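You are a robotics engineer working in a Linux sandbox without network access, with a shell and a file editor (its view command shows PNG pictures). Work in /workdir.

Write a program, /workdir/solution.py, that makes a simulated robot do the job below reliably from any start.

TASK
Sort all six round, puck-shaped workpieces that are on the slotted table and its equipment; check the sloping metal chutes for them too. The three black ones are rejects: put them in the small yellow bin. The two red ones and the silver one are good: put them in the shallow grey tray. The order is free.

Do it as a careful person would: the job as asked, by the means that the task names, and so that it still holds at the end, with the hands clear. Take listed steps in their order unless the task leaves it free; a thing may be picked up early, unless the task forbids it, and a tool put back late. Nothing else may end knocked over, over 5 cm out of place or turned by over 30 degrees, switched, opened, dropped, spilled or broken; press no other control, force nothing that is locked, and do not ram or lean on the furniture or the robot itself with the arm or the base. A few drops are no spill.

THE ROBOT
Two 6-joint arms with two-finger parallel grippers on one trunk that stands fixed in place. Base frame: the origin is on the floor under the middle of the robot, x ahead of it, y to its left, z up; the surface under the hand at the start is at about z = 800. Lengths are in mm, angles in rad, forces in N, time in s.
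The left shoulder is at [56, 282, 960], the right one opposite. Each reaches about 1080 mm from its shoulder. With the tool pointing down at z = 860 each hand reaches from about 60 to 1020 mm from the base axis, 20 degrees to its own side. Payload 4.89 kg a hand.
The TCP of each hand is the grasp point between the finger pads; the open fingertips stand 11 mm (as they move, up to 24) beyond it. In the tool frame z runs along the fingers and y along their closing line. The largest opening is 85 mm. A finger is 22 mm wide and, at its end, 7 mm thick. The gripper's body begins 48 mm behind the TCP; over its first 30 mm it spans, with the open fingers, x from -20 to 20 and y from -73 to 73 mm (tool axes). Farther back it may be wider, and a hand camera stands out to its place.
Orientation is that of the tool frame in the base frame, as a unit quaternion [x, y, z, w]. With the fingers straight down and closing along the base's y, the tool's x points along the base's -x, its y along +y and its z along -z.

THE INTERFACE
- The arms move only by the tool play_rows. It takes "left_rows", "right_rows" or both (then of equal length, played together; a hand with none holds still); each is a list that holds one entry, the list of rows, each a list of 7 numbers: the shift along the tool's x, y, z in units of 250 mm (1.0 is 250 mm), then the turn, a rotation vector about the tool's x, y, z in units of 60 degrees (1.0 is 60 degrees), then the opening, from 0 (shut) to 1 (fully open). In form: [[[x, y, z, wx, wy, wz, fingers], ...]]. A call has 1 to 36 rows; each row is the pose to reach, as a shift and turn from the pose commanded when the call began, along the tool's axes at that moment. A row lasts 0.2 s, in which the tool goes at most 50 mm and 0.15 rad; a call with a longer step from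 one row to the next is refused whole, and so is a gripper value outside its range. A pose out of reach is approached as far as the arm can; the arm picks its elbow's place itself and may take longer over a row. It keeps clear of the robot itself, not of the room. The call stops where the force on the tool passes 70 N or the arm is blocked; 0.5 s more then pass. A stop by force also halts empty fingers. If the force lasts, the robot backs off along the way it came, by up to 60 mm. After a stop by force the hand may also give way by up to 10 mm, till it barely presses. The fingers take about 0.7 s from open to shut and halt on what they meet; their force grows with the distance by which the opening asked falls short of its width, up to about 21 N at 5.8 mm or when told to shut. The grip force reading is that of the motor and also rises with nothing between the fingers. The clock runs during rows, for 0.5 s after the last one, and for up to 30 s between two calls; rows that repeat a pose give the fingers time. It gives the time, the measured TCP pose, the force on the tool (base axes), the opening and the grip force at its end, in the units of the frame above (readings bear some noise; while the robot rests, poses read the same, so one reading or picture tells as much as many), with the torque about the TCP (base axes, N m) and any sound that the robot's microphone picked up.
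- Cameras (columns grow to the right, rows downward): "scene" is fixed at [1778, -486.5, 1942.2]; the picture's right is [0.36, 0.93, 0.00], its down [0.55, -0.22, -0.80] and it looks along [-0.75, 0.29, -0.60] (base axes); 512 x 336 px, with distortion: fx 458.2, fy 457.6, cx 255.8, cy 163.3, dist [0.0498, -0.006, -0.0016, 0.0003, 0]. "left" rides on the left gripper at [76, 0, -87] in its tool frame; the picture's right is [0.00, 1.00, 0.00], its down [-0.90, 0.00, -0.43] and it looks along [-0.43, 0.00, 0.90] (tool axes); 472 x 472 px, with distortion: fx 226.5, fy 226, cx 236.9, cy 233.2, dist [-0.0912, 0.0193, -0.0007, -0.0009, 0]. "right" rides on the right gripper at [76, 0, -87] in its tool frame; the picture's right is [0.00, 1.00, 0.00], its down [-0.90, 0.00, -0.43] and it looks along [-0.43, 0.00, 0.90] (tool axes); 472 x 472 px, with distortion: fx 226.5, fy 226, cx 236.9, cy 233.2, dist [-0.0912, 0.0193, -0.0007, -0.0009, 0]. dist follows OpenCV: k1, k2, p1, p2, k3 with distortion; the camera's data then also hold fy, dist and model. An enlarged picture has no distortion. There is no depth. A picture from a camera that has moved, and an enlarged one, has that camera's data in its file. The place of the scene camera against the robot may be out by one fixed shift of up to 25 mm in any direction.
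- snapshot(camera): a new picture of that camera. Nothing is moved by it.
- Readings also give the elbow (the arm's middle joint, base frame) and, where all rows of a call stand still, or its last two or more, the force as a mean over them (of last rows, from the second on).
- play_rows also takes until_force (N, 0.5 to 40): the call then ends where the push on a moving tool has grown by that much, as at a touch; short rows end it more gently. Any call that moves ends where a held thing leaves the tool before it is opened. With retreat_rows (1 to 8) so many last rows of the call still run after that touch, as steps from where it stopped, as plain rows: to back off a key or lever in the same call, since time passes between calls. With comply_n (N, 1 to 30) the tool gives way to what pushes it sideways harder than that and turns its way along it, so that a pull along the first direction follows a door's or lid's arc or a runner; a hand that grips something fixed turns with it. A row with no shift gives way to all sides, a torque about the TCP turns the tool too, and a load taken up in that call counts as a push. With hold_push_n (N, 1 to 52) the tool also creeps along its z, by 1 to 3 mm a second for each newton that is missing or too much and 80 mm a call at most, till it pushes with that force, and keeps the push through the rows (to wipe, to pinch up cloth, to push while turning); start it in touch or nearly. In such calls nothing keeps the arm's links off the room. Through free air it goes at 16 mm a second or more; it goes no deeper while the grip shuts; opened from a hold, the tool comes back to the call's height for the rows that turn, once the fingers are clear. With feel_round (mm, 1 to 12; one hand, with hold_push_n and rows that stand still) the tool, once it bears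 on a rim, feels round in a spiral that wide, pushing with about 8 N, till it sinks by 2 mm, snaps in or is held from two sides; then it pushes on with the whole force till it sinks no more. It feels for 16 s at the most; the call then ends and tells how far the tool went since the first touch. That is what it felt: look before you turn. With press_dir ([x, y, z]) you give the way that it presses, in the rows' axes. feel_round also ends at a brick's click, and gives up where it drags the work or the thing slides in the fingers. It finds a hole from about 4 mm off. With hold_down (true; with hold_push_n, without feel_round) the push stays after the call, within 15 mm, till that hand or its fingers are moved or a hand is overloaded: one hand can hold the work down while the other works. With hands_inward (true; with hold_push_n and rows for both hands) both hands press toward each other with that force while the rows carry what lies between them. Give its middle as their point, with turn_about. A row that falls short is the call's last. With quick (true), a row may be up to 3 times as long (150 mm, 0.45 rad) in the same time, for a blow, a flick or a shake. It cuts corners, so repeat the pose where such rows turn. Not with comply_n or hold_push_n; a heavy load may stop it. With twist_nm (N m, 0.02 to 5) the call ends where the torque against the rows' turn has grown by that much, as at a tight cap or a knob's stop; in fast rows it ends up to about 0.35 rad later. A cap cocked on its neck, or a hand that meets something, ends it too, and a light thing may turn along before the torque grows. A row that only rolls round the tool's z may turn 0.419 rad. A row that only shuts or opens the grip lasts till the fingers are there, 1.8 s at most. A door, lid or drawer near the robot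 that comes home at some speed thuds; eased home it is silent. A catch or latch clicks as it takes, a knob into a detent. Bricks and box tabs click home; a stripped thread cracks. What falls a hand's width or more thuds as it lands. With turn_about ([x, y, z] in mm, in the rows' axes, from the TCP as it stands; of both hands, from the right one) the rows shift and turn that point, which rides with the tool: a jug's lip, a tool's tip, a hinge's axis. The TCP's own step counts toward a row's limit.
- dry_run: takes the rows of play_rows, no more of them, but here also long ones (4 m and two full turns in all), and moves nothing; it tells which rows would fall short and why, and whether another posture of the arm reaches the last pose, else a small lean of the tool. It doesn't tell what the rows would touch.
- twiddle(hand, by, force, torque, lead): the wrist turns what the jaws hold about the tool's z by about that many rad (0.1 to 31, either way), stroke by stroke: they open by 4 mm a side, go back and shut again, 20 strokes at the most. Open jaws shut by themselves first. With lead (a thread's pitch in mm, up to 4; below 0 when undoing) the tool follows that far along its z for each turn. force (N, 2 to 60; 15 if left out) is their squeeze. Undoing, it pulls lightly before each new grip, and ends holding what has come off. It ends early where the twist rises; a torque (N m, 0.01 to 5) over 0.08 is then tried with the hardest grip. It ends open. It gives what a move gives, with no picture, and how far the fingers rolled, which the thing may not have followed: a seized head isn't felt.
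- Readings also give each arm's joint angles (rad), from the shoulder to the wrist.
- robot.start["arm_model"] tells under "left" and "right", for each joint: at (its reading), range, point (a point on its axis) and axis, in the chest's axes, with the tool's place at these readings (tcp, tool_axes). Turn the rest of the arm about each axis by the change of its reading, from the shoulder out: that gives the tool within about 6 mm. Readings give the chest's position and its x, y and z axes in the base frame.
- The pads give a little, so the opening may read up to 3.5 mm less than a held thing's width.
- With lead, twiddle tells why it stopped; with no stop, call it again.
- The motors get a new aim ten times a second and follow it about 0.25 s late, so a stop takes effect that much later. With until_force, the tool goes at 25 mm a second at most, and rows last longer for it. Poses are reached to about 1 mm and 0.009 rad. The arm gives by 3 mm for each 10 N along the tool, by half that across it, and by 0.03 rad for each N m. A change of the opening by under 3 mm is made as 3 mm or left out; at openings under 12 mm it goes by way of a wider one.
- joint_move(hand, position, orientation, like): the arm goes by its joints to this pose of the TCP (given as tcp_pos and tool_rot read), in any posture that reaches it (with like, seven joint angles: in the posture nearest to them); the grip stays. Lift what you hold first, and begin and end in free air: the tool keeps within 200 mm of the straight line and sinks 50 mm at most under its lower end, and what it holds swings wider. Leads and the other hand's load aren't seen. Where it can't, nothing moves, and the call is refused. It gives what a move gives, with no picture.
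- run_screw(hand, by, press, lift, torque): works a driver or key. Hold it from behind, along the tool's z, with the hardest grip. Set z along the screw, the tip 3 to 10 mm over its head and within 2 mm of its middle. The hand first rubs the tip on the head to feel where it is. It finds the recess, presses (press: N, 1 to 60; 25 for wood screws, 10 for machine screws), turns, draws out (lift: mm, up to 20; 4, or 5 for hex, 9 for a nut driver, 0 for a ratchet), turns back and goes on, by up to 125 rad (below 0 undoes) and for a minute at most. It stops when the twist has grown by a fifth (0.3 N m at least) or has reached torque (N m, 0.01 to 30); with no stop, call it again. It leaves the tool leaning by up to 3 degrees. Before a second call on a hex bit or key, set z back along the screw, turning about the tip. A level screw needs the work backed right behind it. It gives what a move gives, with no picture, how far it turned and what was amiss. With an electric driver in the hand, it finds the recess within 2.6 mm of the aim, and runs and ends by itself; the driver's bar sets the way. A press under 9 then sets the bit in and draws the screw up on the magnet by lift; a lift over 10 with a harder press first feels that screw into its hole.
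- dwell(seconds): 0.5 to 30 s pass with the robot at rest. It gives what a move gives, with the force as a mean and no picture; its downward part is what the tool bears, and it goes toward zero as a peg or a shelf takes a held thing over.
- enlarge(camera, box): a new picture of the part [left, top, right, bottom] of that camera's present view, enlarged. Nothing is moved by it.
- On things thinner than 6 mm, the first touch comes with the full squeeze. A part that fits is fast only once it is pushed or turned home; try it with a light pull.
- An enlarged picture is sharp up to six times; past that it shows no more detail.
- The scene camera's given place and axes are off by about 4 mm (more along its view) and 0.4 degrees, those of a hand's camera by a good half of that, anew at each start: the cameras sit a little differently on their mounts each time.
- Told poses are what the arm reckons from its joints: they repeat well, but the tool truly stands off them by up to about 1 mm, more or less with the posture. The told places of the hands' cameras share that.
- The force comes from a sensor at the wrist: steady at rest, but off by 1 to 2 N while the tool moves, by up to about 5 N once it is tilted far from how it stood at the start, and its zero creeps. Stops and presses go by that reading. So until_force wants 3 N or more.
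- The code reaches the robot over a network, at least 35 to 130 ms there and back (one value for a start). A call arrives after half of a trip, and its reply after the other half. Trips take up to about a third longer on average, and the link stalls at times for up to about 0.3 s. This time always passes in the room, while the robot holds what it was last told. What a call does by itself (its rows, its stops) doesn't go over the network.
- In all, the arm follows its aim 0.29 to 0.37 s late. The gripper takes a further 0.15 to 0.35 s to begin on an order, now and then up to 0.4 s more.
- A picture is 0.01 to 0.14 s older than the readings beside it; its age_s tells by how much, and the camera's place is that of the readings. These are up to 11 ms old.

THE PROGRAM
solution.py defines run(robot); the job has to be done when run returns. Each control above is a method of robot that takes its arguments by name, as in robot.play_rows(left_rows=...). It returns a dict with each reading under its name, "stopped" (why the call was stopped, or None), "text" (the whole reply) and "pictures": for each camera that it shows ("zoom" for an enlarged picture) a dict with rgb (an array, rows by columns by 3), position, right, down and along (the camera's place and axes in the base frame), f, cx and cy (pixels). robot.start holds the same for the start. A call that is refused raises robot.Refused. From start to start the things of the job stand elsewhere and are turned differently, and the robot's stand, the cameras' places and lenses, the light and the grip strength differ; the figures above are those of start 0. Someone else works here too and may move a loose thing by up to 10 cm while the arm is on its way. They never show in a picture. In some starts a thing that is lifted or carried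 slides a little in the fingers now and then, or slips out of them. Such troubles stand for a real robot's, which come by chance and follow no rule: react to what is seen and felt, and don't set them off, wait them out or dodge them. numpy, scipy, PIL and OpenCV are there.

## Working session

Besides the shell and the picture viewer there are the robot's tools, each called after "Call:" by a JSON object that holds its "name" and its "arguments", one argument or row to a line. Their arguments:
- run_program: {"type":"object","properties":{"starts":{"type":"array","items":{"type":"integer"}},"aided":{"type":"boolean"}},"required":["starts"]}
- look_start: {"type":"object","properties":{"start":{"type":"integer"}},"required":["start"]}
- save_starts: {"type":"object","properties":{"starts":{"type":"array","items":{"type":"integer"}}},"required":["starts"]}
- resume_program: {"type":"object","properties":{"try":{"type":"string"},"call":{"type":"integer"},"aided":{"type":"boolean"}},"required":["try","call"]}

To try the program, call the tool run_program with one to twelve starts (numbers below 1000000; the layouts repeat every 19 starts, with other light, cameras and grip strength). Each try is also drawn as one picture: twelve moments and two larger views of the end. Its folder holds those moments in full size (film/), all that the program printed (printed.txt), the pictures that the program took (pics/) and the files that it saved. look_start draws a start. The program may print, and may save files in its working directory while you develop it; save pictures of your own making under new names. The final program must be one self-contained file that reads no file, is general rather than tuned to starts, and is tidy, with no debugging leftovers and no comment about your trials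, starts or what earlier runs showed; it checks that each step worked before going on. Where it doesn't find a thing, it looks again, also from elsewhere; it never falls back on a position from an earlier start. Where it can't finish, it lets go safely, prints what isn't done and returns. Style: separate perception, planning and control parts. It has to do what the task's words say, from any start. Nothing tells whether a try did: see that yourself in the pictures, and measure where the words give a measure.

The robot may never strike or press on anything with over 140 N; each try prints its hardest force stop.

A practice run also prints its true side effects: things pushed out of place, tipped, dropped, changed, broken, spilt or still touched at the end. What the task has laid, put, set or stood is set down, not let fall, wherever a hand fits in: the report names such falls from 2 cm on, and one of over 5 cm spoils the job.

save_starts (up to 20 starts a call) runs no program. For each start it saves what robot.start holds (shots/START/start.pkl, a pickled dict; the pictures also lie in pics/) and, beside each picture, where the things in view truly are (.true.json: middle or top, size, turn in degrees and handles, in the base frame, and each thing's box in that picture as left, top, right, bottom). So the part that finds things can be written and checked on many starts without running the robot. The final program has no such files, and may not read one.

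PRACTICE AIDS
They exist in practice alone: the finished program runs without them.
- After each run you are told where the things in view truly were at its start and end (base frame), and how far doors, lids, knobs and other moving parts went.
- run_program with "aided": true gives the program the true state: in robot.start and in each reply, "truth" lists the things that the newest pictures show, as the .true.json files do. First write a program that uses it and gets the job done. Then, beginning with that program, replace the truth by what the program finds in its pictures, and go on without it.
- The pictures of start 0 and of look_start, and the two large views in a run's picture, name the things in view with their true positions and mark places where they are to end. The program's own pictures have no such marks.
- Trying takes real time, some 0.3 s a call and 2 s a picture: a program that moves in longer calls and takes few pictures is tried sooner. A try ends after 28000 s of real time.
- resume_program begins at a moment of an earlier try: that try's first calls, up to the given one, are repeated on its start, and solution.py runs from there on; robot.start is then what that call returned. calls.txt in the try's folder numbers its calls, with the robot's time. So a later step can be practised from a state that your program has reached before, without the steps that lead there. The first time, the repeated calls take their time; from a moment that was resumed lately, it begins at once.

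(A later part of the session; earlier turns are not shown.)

View /workdir/dev/m0.png

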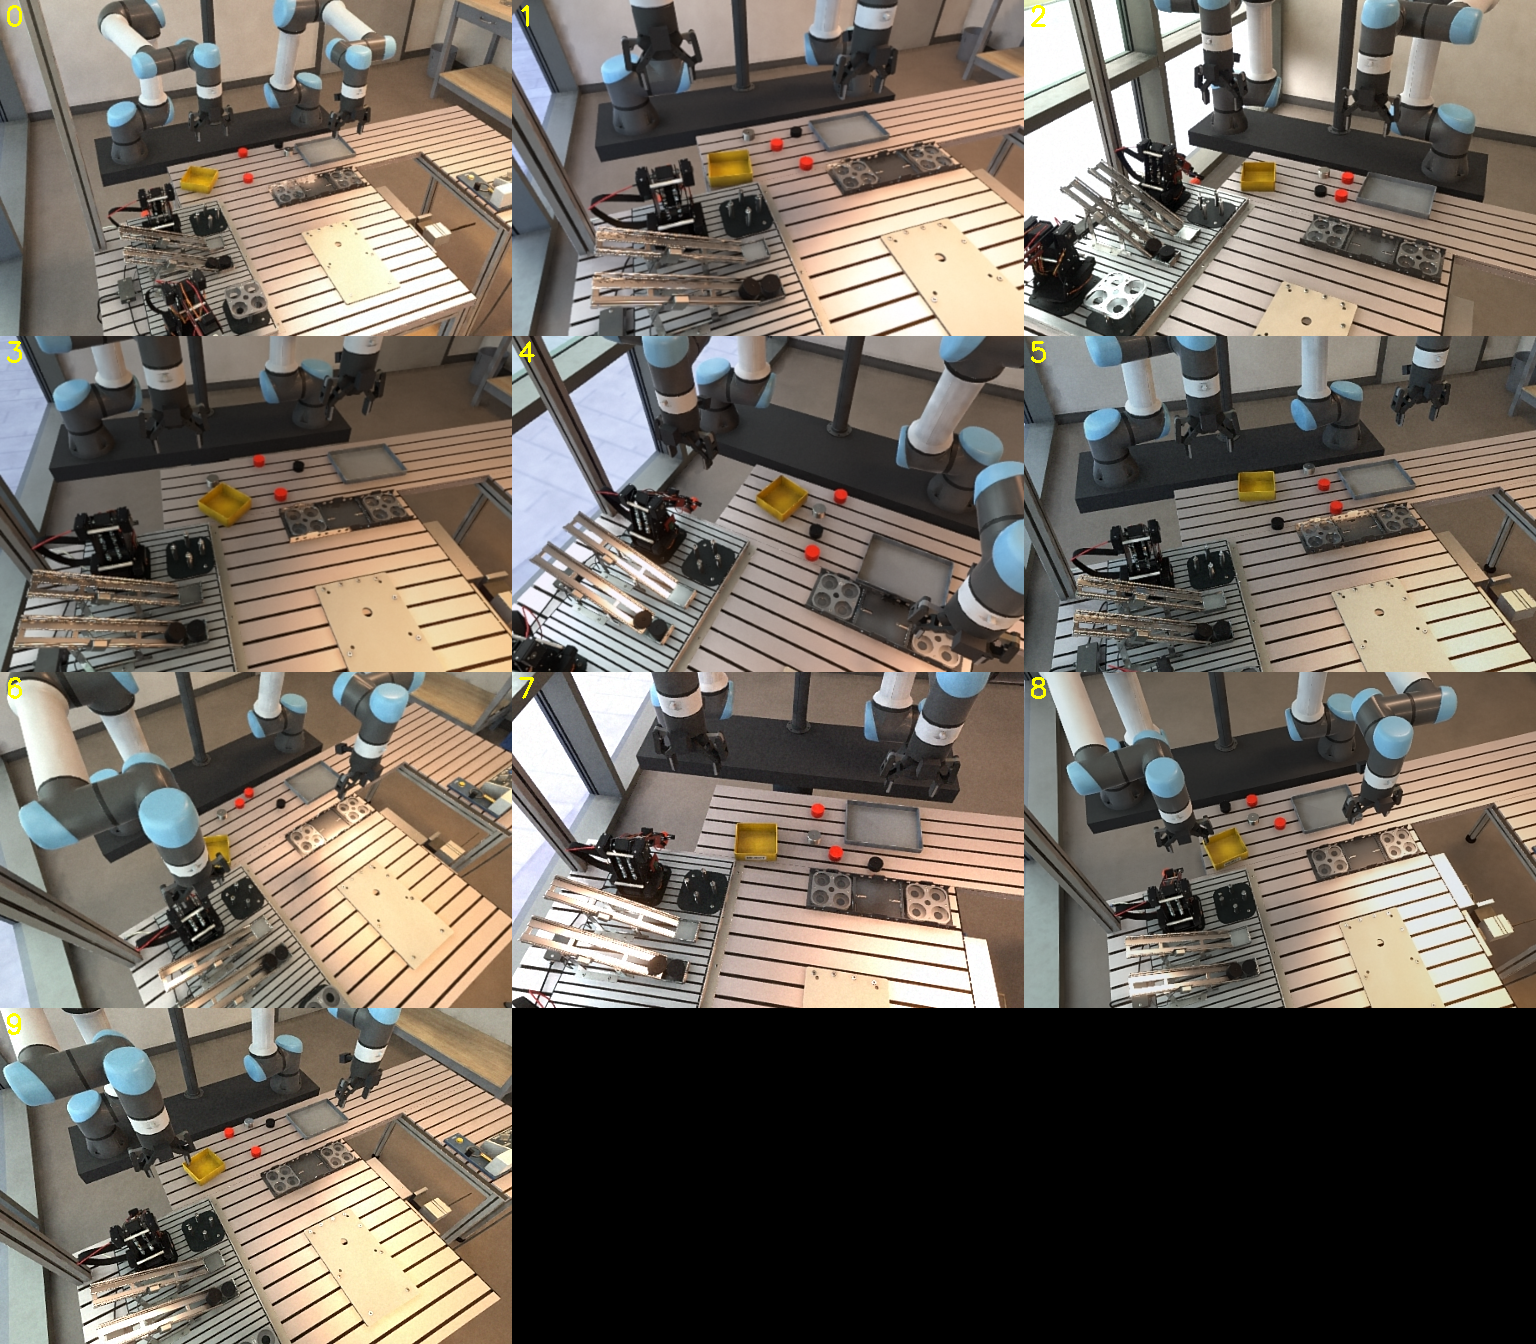

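View /workdir/dev/m1.png

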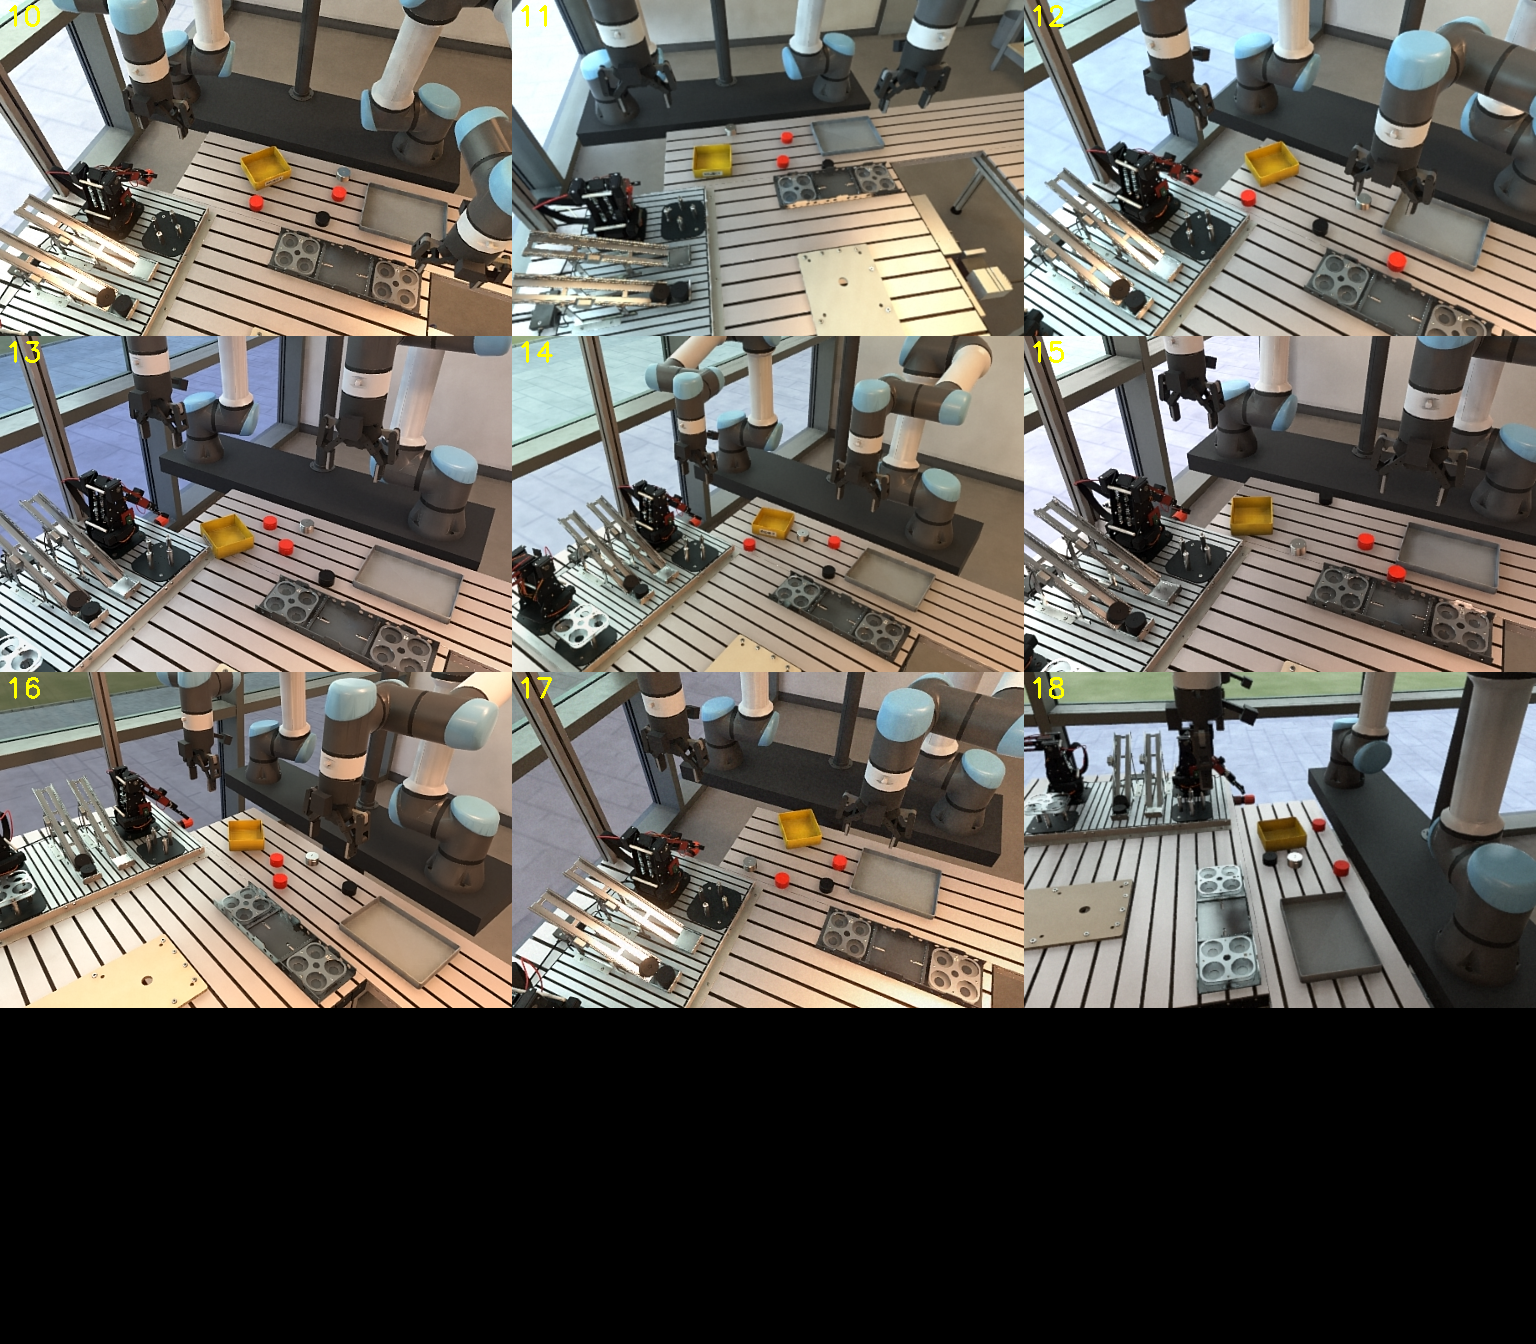

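```bash
cd /workdir; cat > dev/base.py <<'E'
import numpy as np, pickle
from scipy.spatial.transform import Rotation as Rot
DOWN=np.diag([-1.0,1.0,-1.0])
def tool(yaw=0.0,pitch=0.0,roll=0.0):
    return Rot.from_euler('z',yaw).as_matrix()@DOWN@Rot.from_euler('yx',[pitch,roll]).as_matrix()
class Arm:
    def __init__(s,robot,side):
        s.r=robot; s.side=side; s.upd(robot.start); s.open=1.0
    def upd(s,rep):
        s.rep=rep
        s.p=np.array(rep[s.side+'_tcp_pos'],float); s.R=Rot.from_quat(rep[s.side+'_tool_rot']).as_matrix()
    def move(s,p,R=None,op=None,step=45,**kw):
        R=s.R if R is None else R
        if op is not None: s.open=op
        d=s.R.T@(np.array(p,float)-s.p); w=Rot.from_matrix(s.R.T@R).as_rotvec()
        n=int(max(1,np.ceil(np.linalg.norm(d)/step),np.ceil(np.linalg.norm(w)/0.14)))
        n=min(n,36)
        rows=[[*(d*k/n/250),*(w*k/n/(np.pi/3)),s.open] for k in range(1,n+1)]
        rows=[[float(v) for v in r] for r in rows]
        rep=s.r.play_rows(**{s.side+'_rows':[rows]},**kw); s.upd(rep)
        print(s.side,'->',np.round(p,1),'at',s.p,'stopped',rep['stopped'],'t',rep['t'],'pics',list(rep.get('pictures',{})))
        return rep
E
cat dev/base.py > solution.py; cat >> solution.py <<'E'
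def run(robot):
    L=Arm(robot,'left'); R=Arm(robot,'right')
    pics={}
    def snap(name,cam,box=None):
        rep=robot.snapshot(camera=cam) if box is None else robot.enlarge(camera=cam,box=box)
        print(name,rep['text'][:600], list(rep.keys()))
        pics[name]=list(rep['pictures'].values())[0]
        print({k:(v.shape if k=='rgb' else v) for k,v in pics[name].items()})
    rep=R.move([822,-250,1000],tool(0))
    print(rep['text'])
    snap('a','right'); snap('az','right',[156,130,316,290])
    R.move([822,-250,930],tool(0))
    snap('b','right'); snap('bz','right',[136,120,336,320])
    R.move([822,-230,1000],tool(0))
    R.move([822,-230,1000],tool(-np.pi/2))
    snap('c','right'); snap('cz','right',[156,130,316,290])
    R.move([822,-150,900],tool(-np.pi/2,-0.6))
    snap('d','right'); snap('dz','right',[136,120,336,320])
    R.move([822,-150,1050],tool(-np.pi/2))
    R.move([450,-100,1100],tool(0))
    snap('e','right')
    R.move([330,-100,1100],tool(0,0.44))
    snap('f','right')
    R.move([450,-350,1150],tool(0))
    L.move([330,200,1100],tool(0,0.44))
    snap('g','left')
    L.move([295,222,920],tool(0))
    snap('h','left'); snap('hz','left',[136,120,336,320])
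    snap('s','scene')
    L.move([295,222,1100],tool(0))
    pickle.dump(pics,open('pics.pkl','wb'))
E
```

```text
(no output)
```

Call:
{"name": "run_program", "arguments": {
  "starts": [0],
  "aided": true
}}

```text
start 0: the program ran to its end; ended at 25 s after 26 calls; force stops 0; side effects: none; picture: runs/002_start0/film.png
truly, at the start (base frame, mm): black workpiece middle [229.0, 204.0, 811.0], turned -54.0 degrees; yellow reject tray middle [361.0, -191.0, 820.0], turned -126.0 degrees; black workpiece middle [822.0, -230.0, 843.0], turned -90.0 degrees; black workpiece middle [822.0, -273.0, 852.0], turned -90.0 degrees; red workpiece middle [236.0, 34.0, 812.0], turned 94.0 degrees; grey stock tray top [340.0, 374.0, 803.0], turned -90.0 degrees; red workpiece middle [412.0, -6.0, 812.0], turned 51.0 degrees; silver workpiece middle [295.0, 222.0, 812.0], turned 176.0 degrees; near arm forearm middle [558.0, -387.0, 950.0], turned to 48.0 degrees (shut -30.0, open 60.0); near arm upper link middle [615.0, -397.0, 957.0], turned to 0.0 degrees (shut -12.0, open 40.0); steel pallet two middle [550.0, 358.0, 810.0], turned -90.0 degrees; near arm wrist middle [488.0, -387.0, 866.0], turned to 2.0 degrees (shut -60.0, open 70.0); near arm turret middle [626.0, -383.0, 871.0], turned to 0.0 degrees (shut -110.0, open 12.0); steel pallet three middle [550.0, 110.0, 810.0], turned -90.0 degrees; near arm right jaw middle [450.0, -369.0, 818.0], slid to -0.0 (shut -4.0, open 17.0); near arm left jaw middle [450.0, -405.0, 818.0], slid to -0.0 (shut -4.0, open 17.0)
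truly, at the end (base frame, mm): black workpiece middle [229.0, 204.0, 811.0], turned -54.0 degrees; yellow reject tray middle [361.0, -191.0, 820.0], turned -126.0 degrees; black workpiece middle [822.0, -230.0, 843.0], turned -90.0 degrees; black workpiece middle [822.0, -273.0, 852.0], turned -90.0 degrees; red workpiece middle [236.0, 34.0, 812.0], turned 94.0 degrees; grey stock tray top [340.0, 374.0, 803.0], turned -90.0 degrees; red workpiece middle [412.0, -6.0, 812.0], turned 51.0 degrees; silver workpiece middle [295.0, 222.0, 812.0], turned 176.0 degrees; near arm forearm middle [558.0, -387.0, 950.0], turned to 48.0 degrees (shut -30.0, open 60.0); near arm upper link middle [615.0, -397.0, 957.0], turned to 0.0 degrees (shut -12.0, open 40.0); near arm wrist middle [488.0, -387.0, 866.0], turned to 2.0 degrees (shut -60.0, open 70.0); near arm turret middle [626.0, -383.0, 871.0], turned to 0.0 degrees (shut -110.0, open 12.0); near arm right jaw middle [450.0, -369.0, 818.0], slid to -0.0 (shut -4.0, open 17.0); grey stock tray middle [340.0, 374.0, 811.0], turned -90.0 degrees; near arm left jaw middle [450.0, -405.0, 818.0], slid to -0.0 (shut -4.0, open 17.0); steel pallet three middle [550.0, 110.0, 810.0], turned -90.0 degrees
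truly, parts that move: near arm forearm turns from -30 (shut) to 60 (open) degrees: 48 at the start, 48 to 48 on the way, 48 at the end; near arm upper link turns from -12 (shut) to 40 (open) degrees: 0 at the start, 0 to 0 on the way, 0 at the end; near arm wrist turns from -60 (shut) to 70 (open) degrees: 2 at the start, 2 to 2 on the way, 2 at the end; near arm turret turns from -110 (shut) to 12 (open) degrees: 0 at the start, 0 to 0 on the way, 0 at the end; near arm right jaw slides from -4 (shut) to 17 (open) mm: -0 at the start, -0 to -0 on the way, -0 at the end; near arm left jaw slides from -4 (shut) to 17 (open) mm: -0 at the start, -0 to -0 on the way, -0 at the end; far arm upper link turns from -12 (shut) to 40 (open) degrees: 0 at the start, 0 to 0 on the way, 0 at the end; far arm turret turns from -40 (shut) to 110 (open) degrees: -0 at the start, -0 to -0 on the way, -0 at the end
   ]), 'model': 'radial', 'age_s': 0.103, 'rgb': (472, 472, 3)}
right -> [ 330 -100 1100] at [ 330.3  -99.2 1099.8] stopped None t 16.7 pics []
f taken ['stopped', 'text', 'taken', 'truth', 'pictures']
{'position': array([ 298.3,  -99.1, 1209.7]), 'right': array([ 0.0047,  1.    , -0.0071]), 'down': array([ 1.    , -0.0047,  0.0063]), 'along': array([ 0.0063, -0.0071, -1.    ]), 'f': 226.5, 'cx': 236.9, 'cy': 233.2, 'fy': 226.0, 'dist': array([-0.0912,  0.0193, -0.0007, -0.0009,  0.    ]), 'model': 'radial', 'age_s': 0.115, 'rgb': (472, 472, 3)}
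right -> [ 450 -350 1150] at [ 449.7 -350.  1149.3] stopped None t 19.1 pics []
left -> [ 330  200 1100] at [ 329.3  199.6 1100. ] stopped None t 21.4 pics []
g taken ['stopped', 'text', 'taken', 'truth', 'pictures']
{'position': array([ 298.2,  199.3, 1211. ]), 'right': array([5.0e-04, 1.0e+00, 1.2e-03]), 'down': array([ 1.0e+00, -6.0e-04,  7.4e-03]), 'along': array([ 0.0074,  0.0012, -1.    ]), 'f': 226.5, 'cx': 236.9, 'cy': 233.2, 'fy': 226.0, 'dist': array([-0.0912,  0.0193, -0.0007, -0.0009,  0.    ]), 'model': 'radial', 'age_s': 0.117, 'rgb': (472, 472, 3)}
left -> [295 222 920] at [294.7 221.7 920.5] stopped None t 23.3 pics []
h taken ['stopped', 'text', 'taken', 'truth', 'pictures']
{'position': array([ 219.7,  222.2, 1007.4]), 'right': array([ 0.0023,  1.    , -0.003 ]), 'down': array([ 9.049e-01, -8.000e-04,  4.258e-01]), 'along': array([ 0.4258, -0.0037, -0.9049]), 'f': 226.5, 'cx': 236.9, 'cy': 233.2, 'fy': 226.0, 'dist': array([-0.0912,  0.0193, -0.0007, -0.0009,  0.    ]), 'model': 'radial', 'age_s': 0.102, 'rgb': (472, 472, 3)}
hz 2.27 times; it has an f, cx and cy of its own ['stopped', 'text', '2.27 times; it has an f, cx and cy of its own', 'truth', 'pictures']
{'position': array([ 219.4,  222.3, 1007.2]), 'right': array([ 0.0024,  1.    , -0.0037]), 'down': array([ 9.045e-01, -5.000e-04,  4.266e-01]), 'along': array([ 0.4266, -0.0044, -0.9045]), 'f': 513.9, 'cx': 237.7, 'cy': 267.8, 'age_s': 0.115, 'rgb': (472, 472, 3)}
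s taken ['stopped', 'text', 'taken', 'truth', 'pictures']
{'position': array([1778. , -486.5, 1942.2]), 'right': array([0.3635, 0.9316, 0.    ]), 'down': array([ 0.5545, -0.2164, -0.8035]), 'along': array([-0.7486,  0.2921, -0.5952]), 'f': 458.2, 'cx': 255.8, 'cy': 163.3, 'fy': 457.6, 'dist': array([ 0.0498, -0.006 , -0.0016,  0.0003,  0.    ]), 'model': 'radial', 'age_s': 0.126, 'rgb': (336, 512, 3)}
left -> [ 295  222 1100] at [ 294.7  222.3 1099.5] stopped None t 25.1 pics []
```

```bash
cd /workdir; ls -R runs/002_start0 | head -80; head -c 2500 runs/002_start0/printed.txt; cat runs/002_start0/calls.txt | cut -c1-200; cat > dev/showp.py <<'E'
import pickle,sys,numpy as np,cv2
pics=pickle.load(open(sys.argv[1],'rb'))
names=sys.argv[3].split(',')
ims=[]
for n in names:
    im=np.zeros((472,512,3),np.uint8); a=pics[n]['rgb']; im[:a.shape[0],:a.shape[1]]=a[:472,:512]
    cv2.putText(im,n,(5,20),0,0.7,(0,255,0),2); ims.append(im)
while len(ims)%3: ims.append(np.zeros_like(ims[0]))
cv2.imwrite(sys.argv[2],np.vstack([np.hstack(ims[i:i+3]) for i in range(0,len(ims),3)])[...,::-1])
E
python3 dev/showp.py runs/002_start0/pics.pkl dev/v1.png a,az,b,bz,c,cz,d,dz,e; python3 dev/showp.py runs/002_start0/pics.pkl dev/v2.png f,g,h,hz,s
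```

```text
runs/002_start0:
calls.txt
film
film.png
pics
pics.pkl
printed.txt
solution.py

runs/002_start0/film:
00_0s.png
01_5s.png
02_5s.png
03_10s.png
04_10s.png
05_15s.png
06_15s.png
07_21s.png
08_21s.png
09_24s.png
10_24s.png
11_25s.png

runs/002_start0/pics:
000_left.json
000_left.png
000_right.json
000_right.png
000_scene.json
000_scene.png
002_right.json
002_right.png
003_zoom.json
003_zoom.png
005_right.json
005_right.png
006_zoom.json
006_zoom.png
010_right.json
010_right.png
011_zoom.json
011_zoom.png
013_right.json
013_right.png
015_zoom.json
015_zoom.png
019_right.json
019_right.png
021_right.json
021_right.png
025_left.json
025_left.png
027_left.json
027_left.png
028_zoom.json
028_zoom.png
029_scene.json
029_scene.png
right -> [ 822 -250 1000] at [ 821.7 -250.4  999.6] stopped None t 2.5 pics []
t: 2.5
left_tcp_pos: [647.3, 269.5, 1103.4]
left_tool_rot: [0.0, 1.0, 0.0, 0.0]
left_ft_force: [-0.3, 0.2, 0.3]
left_wrist_torque: [-0.03, -0.04, 0.01]
left_grip_width: 85.1
left_gripper_force: 0.0
left_joint angles: [0.028, 0.237, 0.0, 1.403, 1.641, 1.571, 0.028]
left_elbow: [159.9, 409.9, 1373.2]
right_tcp_pos: [821.7, -250.4, 999.6]
right_tool_rot: [0.0, 1.0, 0.0, -0.001]
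right_ft_force: [-0.6, 0.1, -0.7]
right_wrist_torque: [-0.01, -0.11, 0.01]
right_grip_width: 85.1
right_gripper_force: 0.1
right_joint angles: [0.047, 0.716, 0.0, 0.953, 1.667, 1.571, 0.047]
right_elbow: [339.0, -400.0, 1280.9]
right joints allow a turn about the tool's z of: [2.967, -2.967]
chest position: [-0.1, 0.1, 959.8]
chest axes: [[1.0, 0.0001, 0.0], [-0.0001, 1.0, 0.0], [0.0, 0.0, 1.0]]
a taken ['stopped', 'text', 'taken', 'truth', 'pictures']
{'position': array([ 745.4, -250.9, 1086.5]), 'right': array([ 5.0e-04,  1.0e+00, -1.5e-03]), 'down': array([9.033e-01, 2.000e-04, 4.290e-01]), 'along': array([ 0.429 , -0.0016, -0.9033]), 'f': 226.5, 'cx': 236.9, 'cy': 233.2, 'fy': 226.0, 'dist': array([-0.0912,  0.0193, -0.0007, -0.0009,  0.    ]), 'model': 'radial', 'age_s': 0.125, 'rgb': (472, 472, 3)}
az 2.86 times; it has an f, cx and cy of its own ['stopped', 'text', '2.86 times; it has an f, cx and cy of its own', 'truth', 'pictures']
{'position': array([ 745.4, -250.9, 1086.4]), 'right': array([ 6.0e-04,  1.0e+00, -1.5e-03]), 'down': array([9.031e-01, 1.000e-04, 4.292e-01]), 'along': array([ 0.4292, -0.0016, -0.9031]), 'f': 648.6, 'cx': 238.3, 'cy': 305.4, 'age_s': 0.105, 'rgb': (472, 472, 3)}
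right -> [ 822 -250  930] at [ 822.2 -249.7  930.3] stopped None t 3.8 pics []
b taken ['stopped', 'text', 'taken', 'truth', 'pictures']
{'position': array([ 746.2, -250.3, 1016.2]), 'right': array([ 6.0e-04,  1.0e+00, -1.4e-03]), 'down': array([9.034e-01, 1.000e-04, 4.289e-01]), 'along': array([ 0.4289, -0.0015, -0.9034]), 'f': 226.5, 'cx': 236.9, 'cy': 233.2, 'fy': 226.0, 'dist': array([-0.0912,  0.0193, -0.0007, -0.0009,  0.    ]), 'model': 'radial', 'age_s': 0.117, 'rgb': (472, 472, 3)}
bz 2.27 times; it has an f, cx and cy of its own ['stopped', 'text', '2.27 times; it has an f, cx and cy of its own', 'truth', 'pictures']
{'position': array([ 746.2, -250.3, 1016.1]), 'right': array([ 6.0e-04,  1.0e+00, -1.4e-03]), 'down': array([9.034e-01, 1.000e-04, 4.290e-01]), 'along': array([ 0.429 , -0.0015, -0.9034]),1 2.5 s play_rows
2 2.6 s snapshot
3 2.6 s enlarge
4 3.8 s play_rows
5 3.8 s snapshot
6 3.9 s enlarge
7 5.0 s play_rows
8 8.2 s play_rows
9 8.2 s snapshot
10 8.3 s enlarge
11 10.0 s play_rows
12 10.1 s snapshot
13 10.2 s enlarge
14 12.0 s play_rows
15 15.1 s play_rows
16 15.2 s snapshot
17 16.7 s play_rows
18 16.7 s snapshot
19 19.1 s play_rows
20 21.4 s play_rows
21 21.5 s snapshot
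22 23.3 s play_rows
23 23.4 s snapshot
24 23.5 s enlarge
25 23.5 s snapshot
26 25.1 s play_rows
```

View /workdir/dev/v1.png

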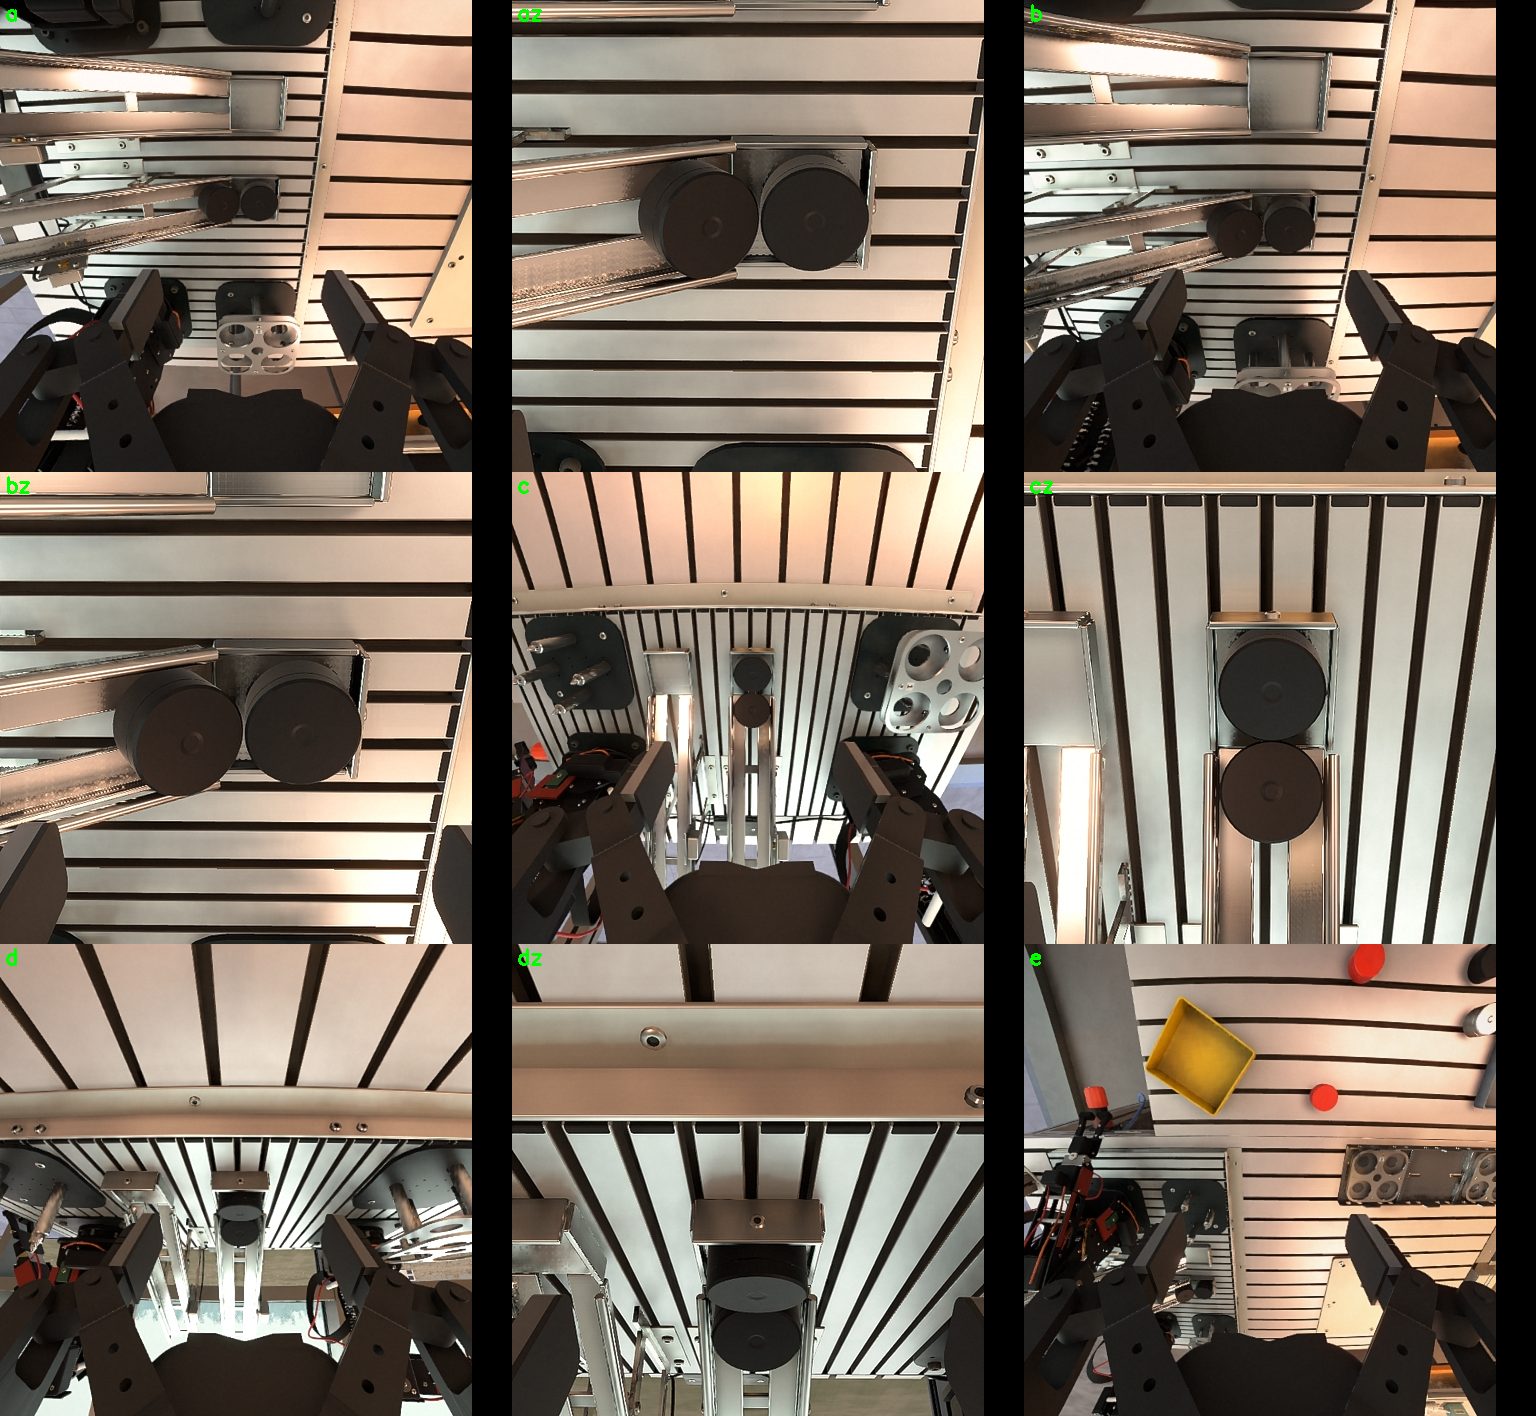

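View /workdir/dev/v2.png

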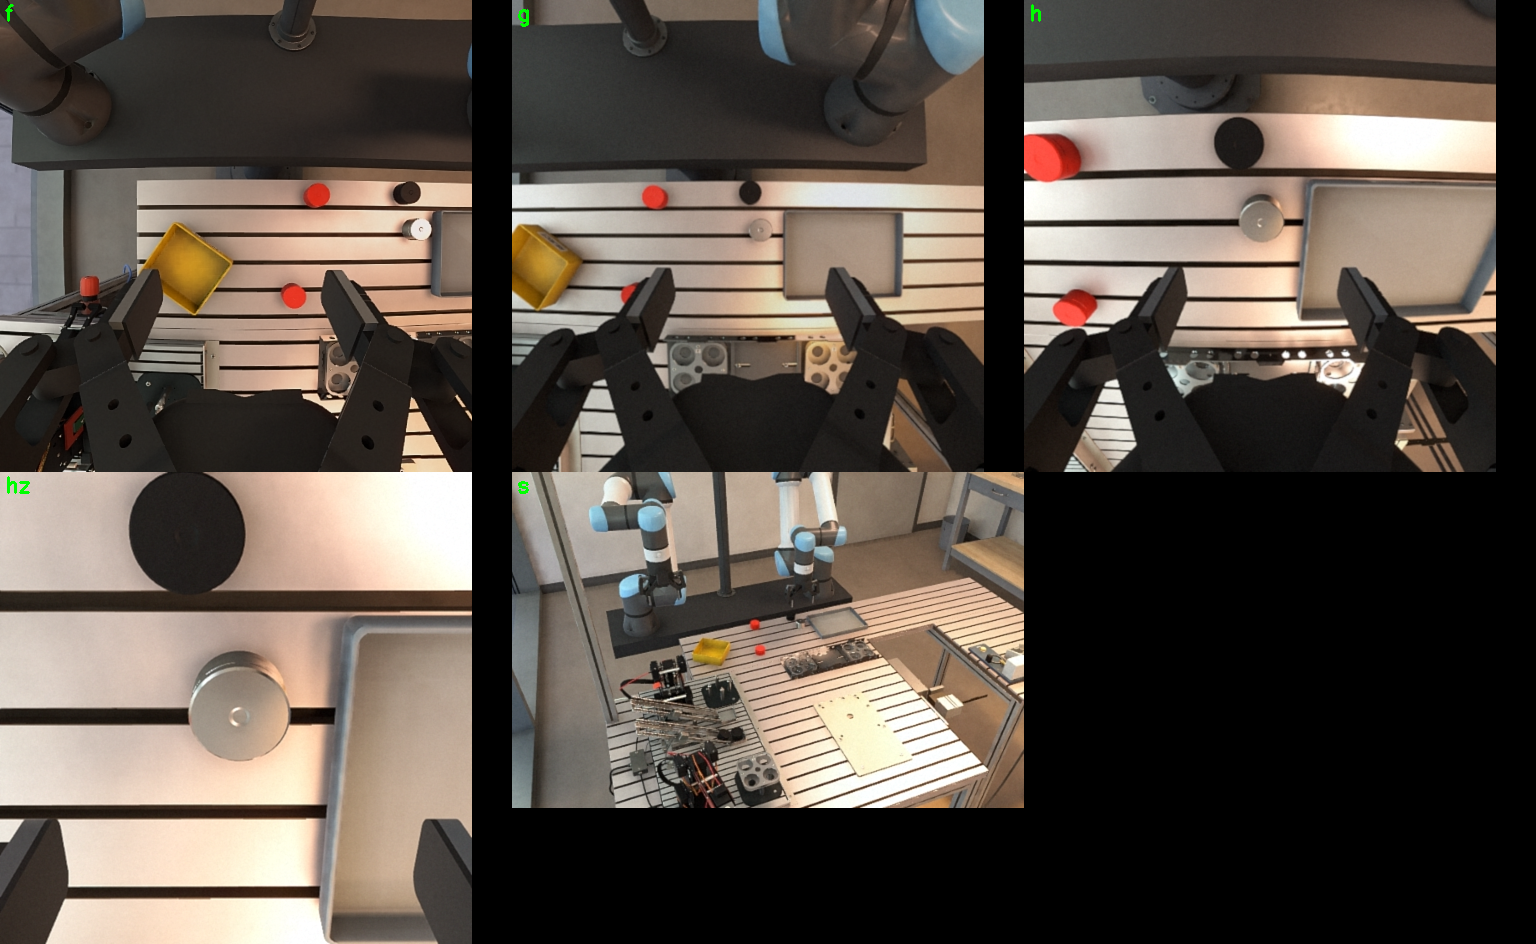

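```bash
cd /workdir; cat dev/base.py > solution.py; cat >> solution.py <<'E'
def box_for(pic,P,half):
    d=np.array(P,float)-pic['position']
    x,y,z=d@pic['right'],d@pic['down'],d@pic['along']
    x/=z;y/=z;r2=x*x+y*y;k=1-0.0912*r2+0.0193*r2*r2
    u=pic['cx']+pic['f']*x*k; v=pic['cy']+pic['f']*y*k
    h=half*pic['f']/z
    return [int(max(0,u-h)),int(max(0,v-h)),int(min(471,u+h)),int(min(471,v+h))]
def run(robot):
    L=Arm(robot,'left'); R=Arm(robot,'right')
    pics={}
    def snap(name,cam,box=None):
        rep=robot.snapshot(camera=cam) if box is None else robot.enlarge(camera=cam,box=box)
        pics[name]=list(rep['pictures'].values())[0]
        return pics[name]
    def both(name,P,half=55):
        p=snap(name,'right'); snap(name+'z','right',box_for(p,P,half))
    C=[822,-250,845]
    R.move([822,-230,1050],tool(0))
    R.move([800,-230,1000],tool(0,-0.7))
    R.move([780,-235,900],tool(0,-0.7))
    both('a',C)
    R.move([780,-270,900],tool(0,-0.7))
    both('b',C)
    R.move([800,-200,1000],tool(0,-0.7))
    R.move([822,-150,1000],tool(-np.pi/2,-0.7))
    R.move([822,-150,880],tool(-np.pi/2,-0.7))
    both('c',C,45)
    R.move([790,-150,880],tool(-np.pi/2,-0.7))
    both('d',C,45)
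    R.move([822,-150,1000],tool(-np.pi/2,0))
    R.move([822,-260,930],tool(-np.pi/2,0))
    both('e',C)
    R.move([822,-150,1000],tool(-np.pi/2,0))
    R.move([600,-100,1100],tool(0,0))
    # fingers seen from the other hand
    R.move([600,-100,1100],tool(np.pi/2*-1,0),op=0.55)
    L.move([600,150,1100],tool(-np.pi/2,0))
    L.move([600,20,1050],tool(-np.pi/2,-1.1))
    p=snap('f','left'); snap('fz','left',box_for(p,[600,-100,1130],90))
    snap('r55','right')
    R.move([600,-100,1100],op=1.0);R.move([600,-100,1100],op=1.0)
    p=snap('g','left'); snap('gz','left',box_for(p,[600,-100,1130],90))
    R.move([600,-100,1100],op=0.0);R.move([600,-100,1100],op=0.0)
    snap('r0','right')
    pickle.dump(pics,open('pics.pkl','wb'))
E
```

```text
(no output)
```

Call:
{"name": "run_program", "arguments": {
  "starts": [0],
  "aided": true
}}

```text
start 0: the program ran to its end; ended at 36 s after 35 calls; force stops 0; side effects: none; picture: runs/003_start0/film.png
truly, at the start (base frame, mm): black workpiece middle [229.0, 204.0, 811.0], turned -54.0 degrees; yellow reject tray middle [361.0, -191.0, 820.0], turned -126.0 degrees; black workpiece middle [822.0, -230.0, 843.0], turned -90.0 degrees; black workpiece middle [822.0, -273.0, 852.0], turned -90.0 degrees; red workpiece middle [236.0, 34.0, 812.0], turned 94.0 degrees; grey stock tray top [340.0, 374.0, 803.0], turned -90.0 degrees; red workpiece middle [412.0, -6.0, 812.0], turned 51.0 degrees; silver workpiece middle [295.0, 222.0, 812.0], turned 176.0 degrees; near arm forearm middle [558.0, -387.0, 950.0], turned to 48.0 degrees (shut -30.0, open 60.0); near arm upper link middle [615.0, -397.0, 957.0], turned to 0.0 degrees (shut -12.0, open 40.0); steel pallet two middle [550.0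, 358.0, 810.0], turned -90.0 degrees; near arm wrist middle [488.0, -387.0, 866.0], turned to 2.0 degrees (shut -60.0, open 70.0); near arm turret middle [626.0, -383.0, 871.0], turned to 0.0 degrees (shut -110.0, open 12.0); steel pallet three middle [550.0, 110.0, 810.0], turned -90.0 degrees; near arm right jaw middle [450.0, -369.0, 818.0], slid to -0.0 (shut -4.0, open 17.0); near arm left jaw middle [450.0, -405.0, 818.0], slid to -0.0 (shut -4.0, open 17.0)
truly, at the end (base frame, mm): black workpiece middle [229.0, 204.0, 811.0], turned -54.0 degrees; yellow reject tray middle [361.0, -191.0, 820.0], turned -126.0 degrees; black workpiece middle [822.0, -230.0, 843.0], turned -90.0 degrees; black workpiece middle [822.0, -273.0, 852.0], turned -90.0 degrees; red workpiece middle [236.0, 34.0, 812.0], turned 94.0 degrees; grey stock tray top [340.0, 374.0, 803.0], turned -90.0 degrees; red workpiece middle [412.0, -6.0, 812.0], turned 51.0 degrees; steel pallet three middle [550.0, 110.0, 810.0], turned -90.0 degrees; near arm forearm middle [561.0, -385.0, 947.0], turned to 51.1 degrees (shut -30.0, open 60.0); near arm upper link middle [615.0, -397.0, 957.0], turned to -0.5 degrees (shut -12.0, open 40.0); near arm turret middle [626.0, -384.0, 871.0], turned to -2.1 degrees (shut -110.0, open 12.0); near arm wrist middle [495.0, -383.0, 860.0], turned to 2.0 degrees (shut -60.0, open 70.0); near arm right jaw middle [461.0, -363.0, 811.0], slid to -0.0 (shut -4.0, open 17.0); steel pallet two middle [550.0, 358.0, 810.0], turned -90.0 degrees; near arm left jaw middle [460.0, -400.0, 811.0], slid to 0.0 (shut -4.0, open 17.0)
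truly, parts that move: near arm forearm turns from -30 (shut) to 60 (open) degrees: 48 at the start, 48 to 51.1 on the way, 51.1 at the end; near arm upper link turns from -12 (shut) to 40 (open) degrees: 0 at the start, -0.5 to 1.6 on the way, -0.5 at the end; near arm wrist turns from -60 (shut) to 70 (open) degrees: 2 at the start, 2 to 2 on the way, 2 at the end; near arm turret turns from -110 (shut) to 12 (open) degrees: 0 at the start, -2.1 to 0 on the way, -2.1 at the end; near arm right jaw slides from -4 (shut) to 17 (open) mm: -0 at the start, -0 to -0 on the way, -0 at the end; near arm left jaw slides from -4 (shut) to 17 (open) mm: -0 at the start, -0 to -0 on the way, 0 at the end; far arm upper link turns from -12 (shut) to 40 (open) degrees: 0 at the start, 0 to 0 on the way, 0 at the end; far arm turret turns from -40 (shut) to 110 (open) degrees: -0 at the start, -0 to -0 on the way, -0 at the end
right -> [ 822 -230 1050] at [ 822.1 -229.6 1049.5] stopped None t 2.2 pics []
right -> [ 800 -230 1000] at [ 799.4 -230.5 1000.5] stopped None t 4.1 pics []
right -> [ 780 -235  900] at [ 787.2 -232.6  974.1] stopped stopped in row 3 (right hand): the arm was blocked (forearm on something outside); the commanded pose is now the measured one t 6.1 pics []
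right -> [ 780 -270  900] at [ 786.8 -244.1  960.1] stopped stopped in row 2 (right hand): the arm was blocked (forearm on something outside); the commanded pose is now the measured one t 7.3 pics []
right -> [ 800 -200 1000] at [ 800.  -200.7  999.7] stopped None t 8.6 pics []
right -> [ 822 -150 1000] at [ 821.  -149.3 1000. ] stopped None t 11.7 pics []
right -> [ 822 -150  880] at [ 822.2 -150.9  879.6] stopped None t 13.0 pics []
right -> [ 790 -150  880] at [ 790.1 -150.8  880.2] stopped None t 14.3 pics []
right -> [ 822 -150 1000] at [ 822.  -149.4 1000.4] stopped None t 16.3 pics []
right -> [ 822 -260  930] at [ 821.7 -260.   929.9] stopped None t 17.6 pics []
right -> [ 822 -150 1000] at [ 821.5 -149.7  999.1] stopped None t 19.2 pics []
right -> [ 600 -100 1100] at [ 599.5  -99.2 1099.3] stopped None t 22.3 pics []
right -> [ 600 -100 1100] at [ 600.3  -99.5 1099.7] stopped None t 25.4 pics []
left -> [ 600  150 1100] at [ 600.3  150.2 1099.7] stopped None t 28.6 pics []
left -> [ 600   20 1050] at [ 599.2   19.1 1050.3] stopped None t 30.9 pics []
right -> [ 600 -100 1100] at [ 599.8 -100.5 1100.7] stopped None t 32.4 pics []
right -> [ 600 -100 1100] at [ 600.   -99.8 1099.7] stopped None t 33.3 pics []
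right -> [ 600 -100 1100] at [ 599.7 -100.7 1099.6] stopped None t 35.4 pics []
right -> [ 600 -100 1100] at [ 600.   -99.5 1100.7] stopped None t 36.3 pics []
```

```bash
cd /workdir; python3 dev/showp.py runs/003_start0/pics.pkl dev/v1.png az,bz,cz,dz,ez,fz,gz,r55,r0
```

```text
(no output)
```

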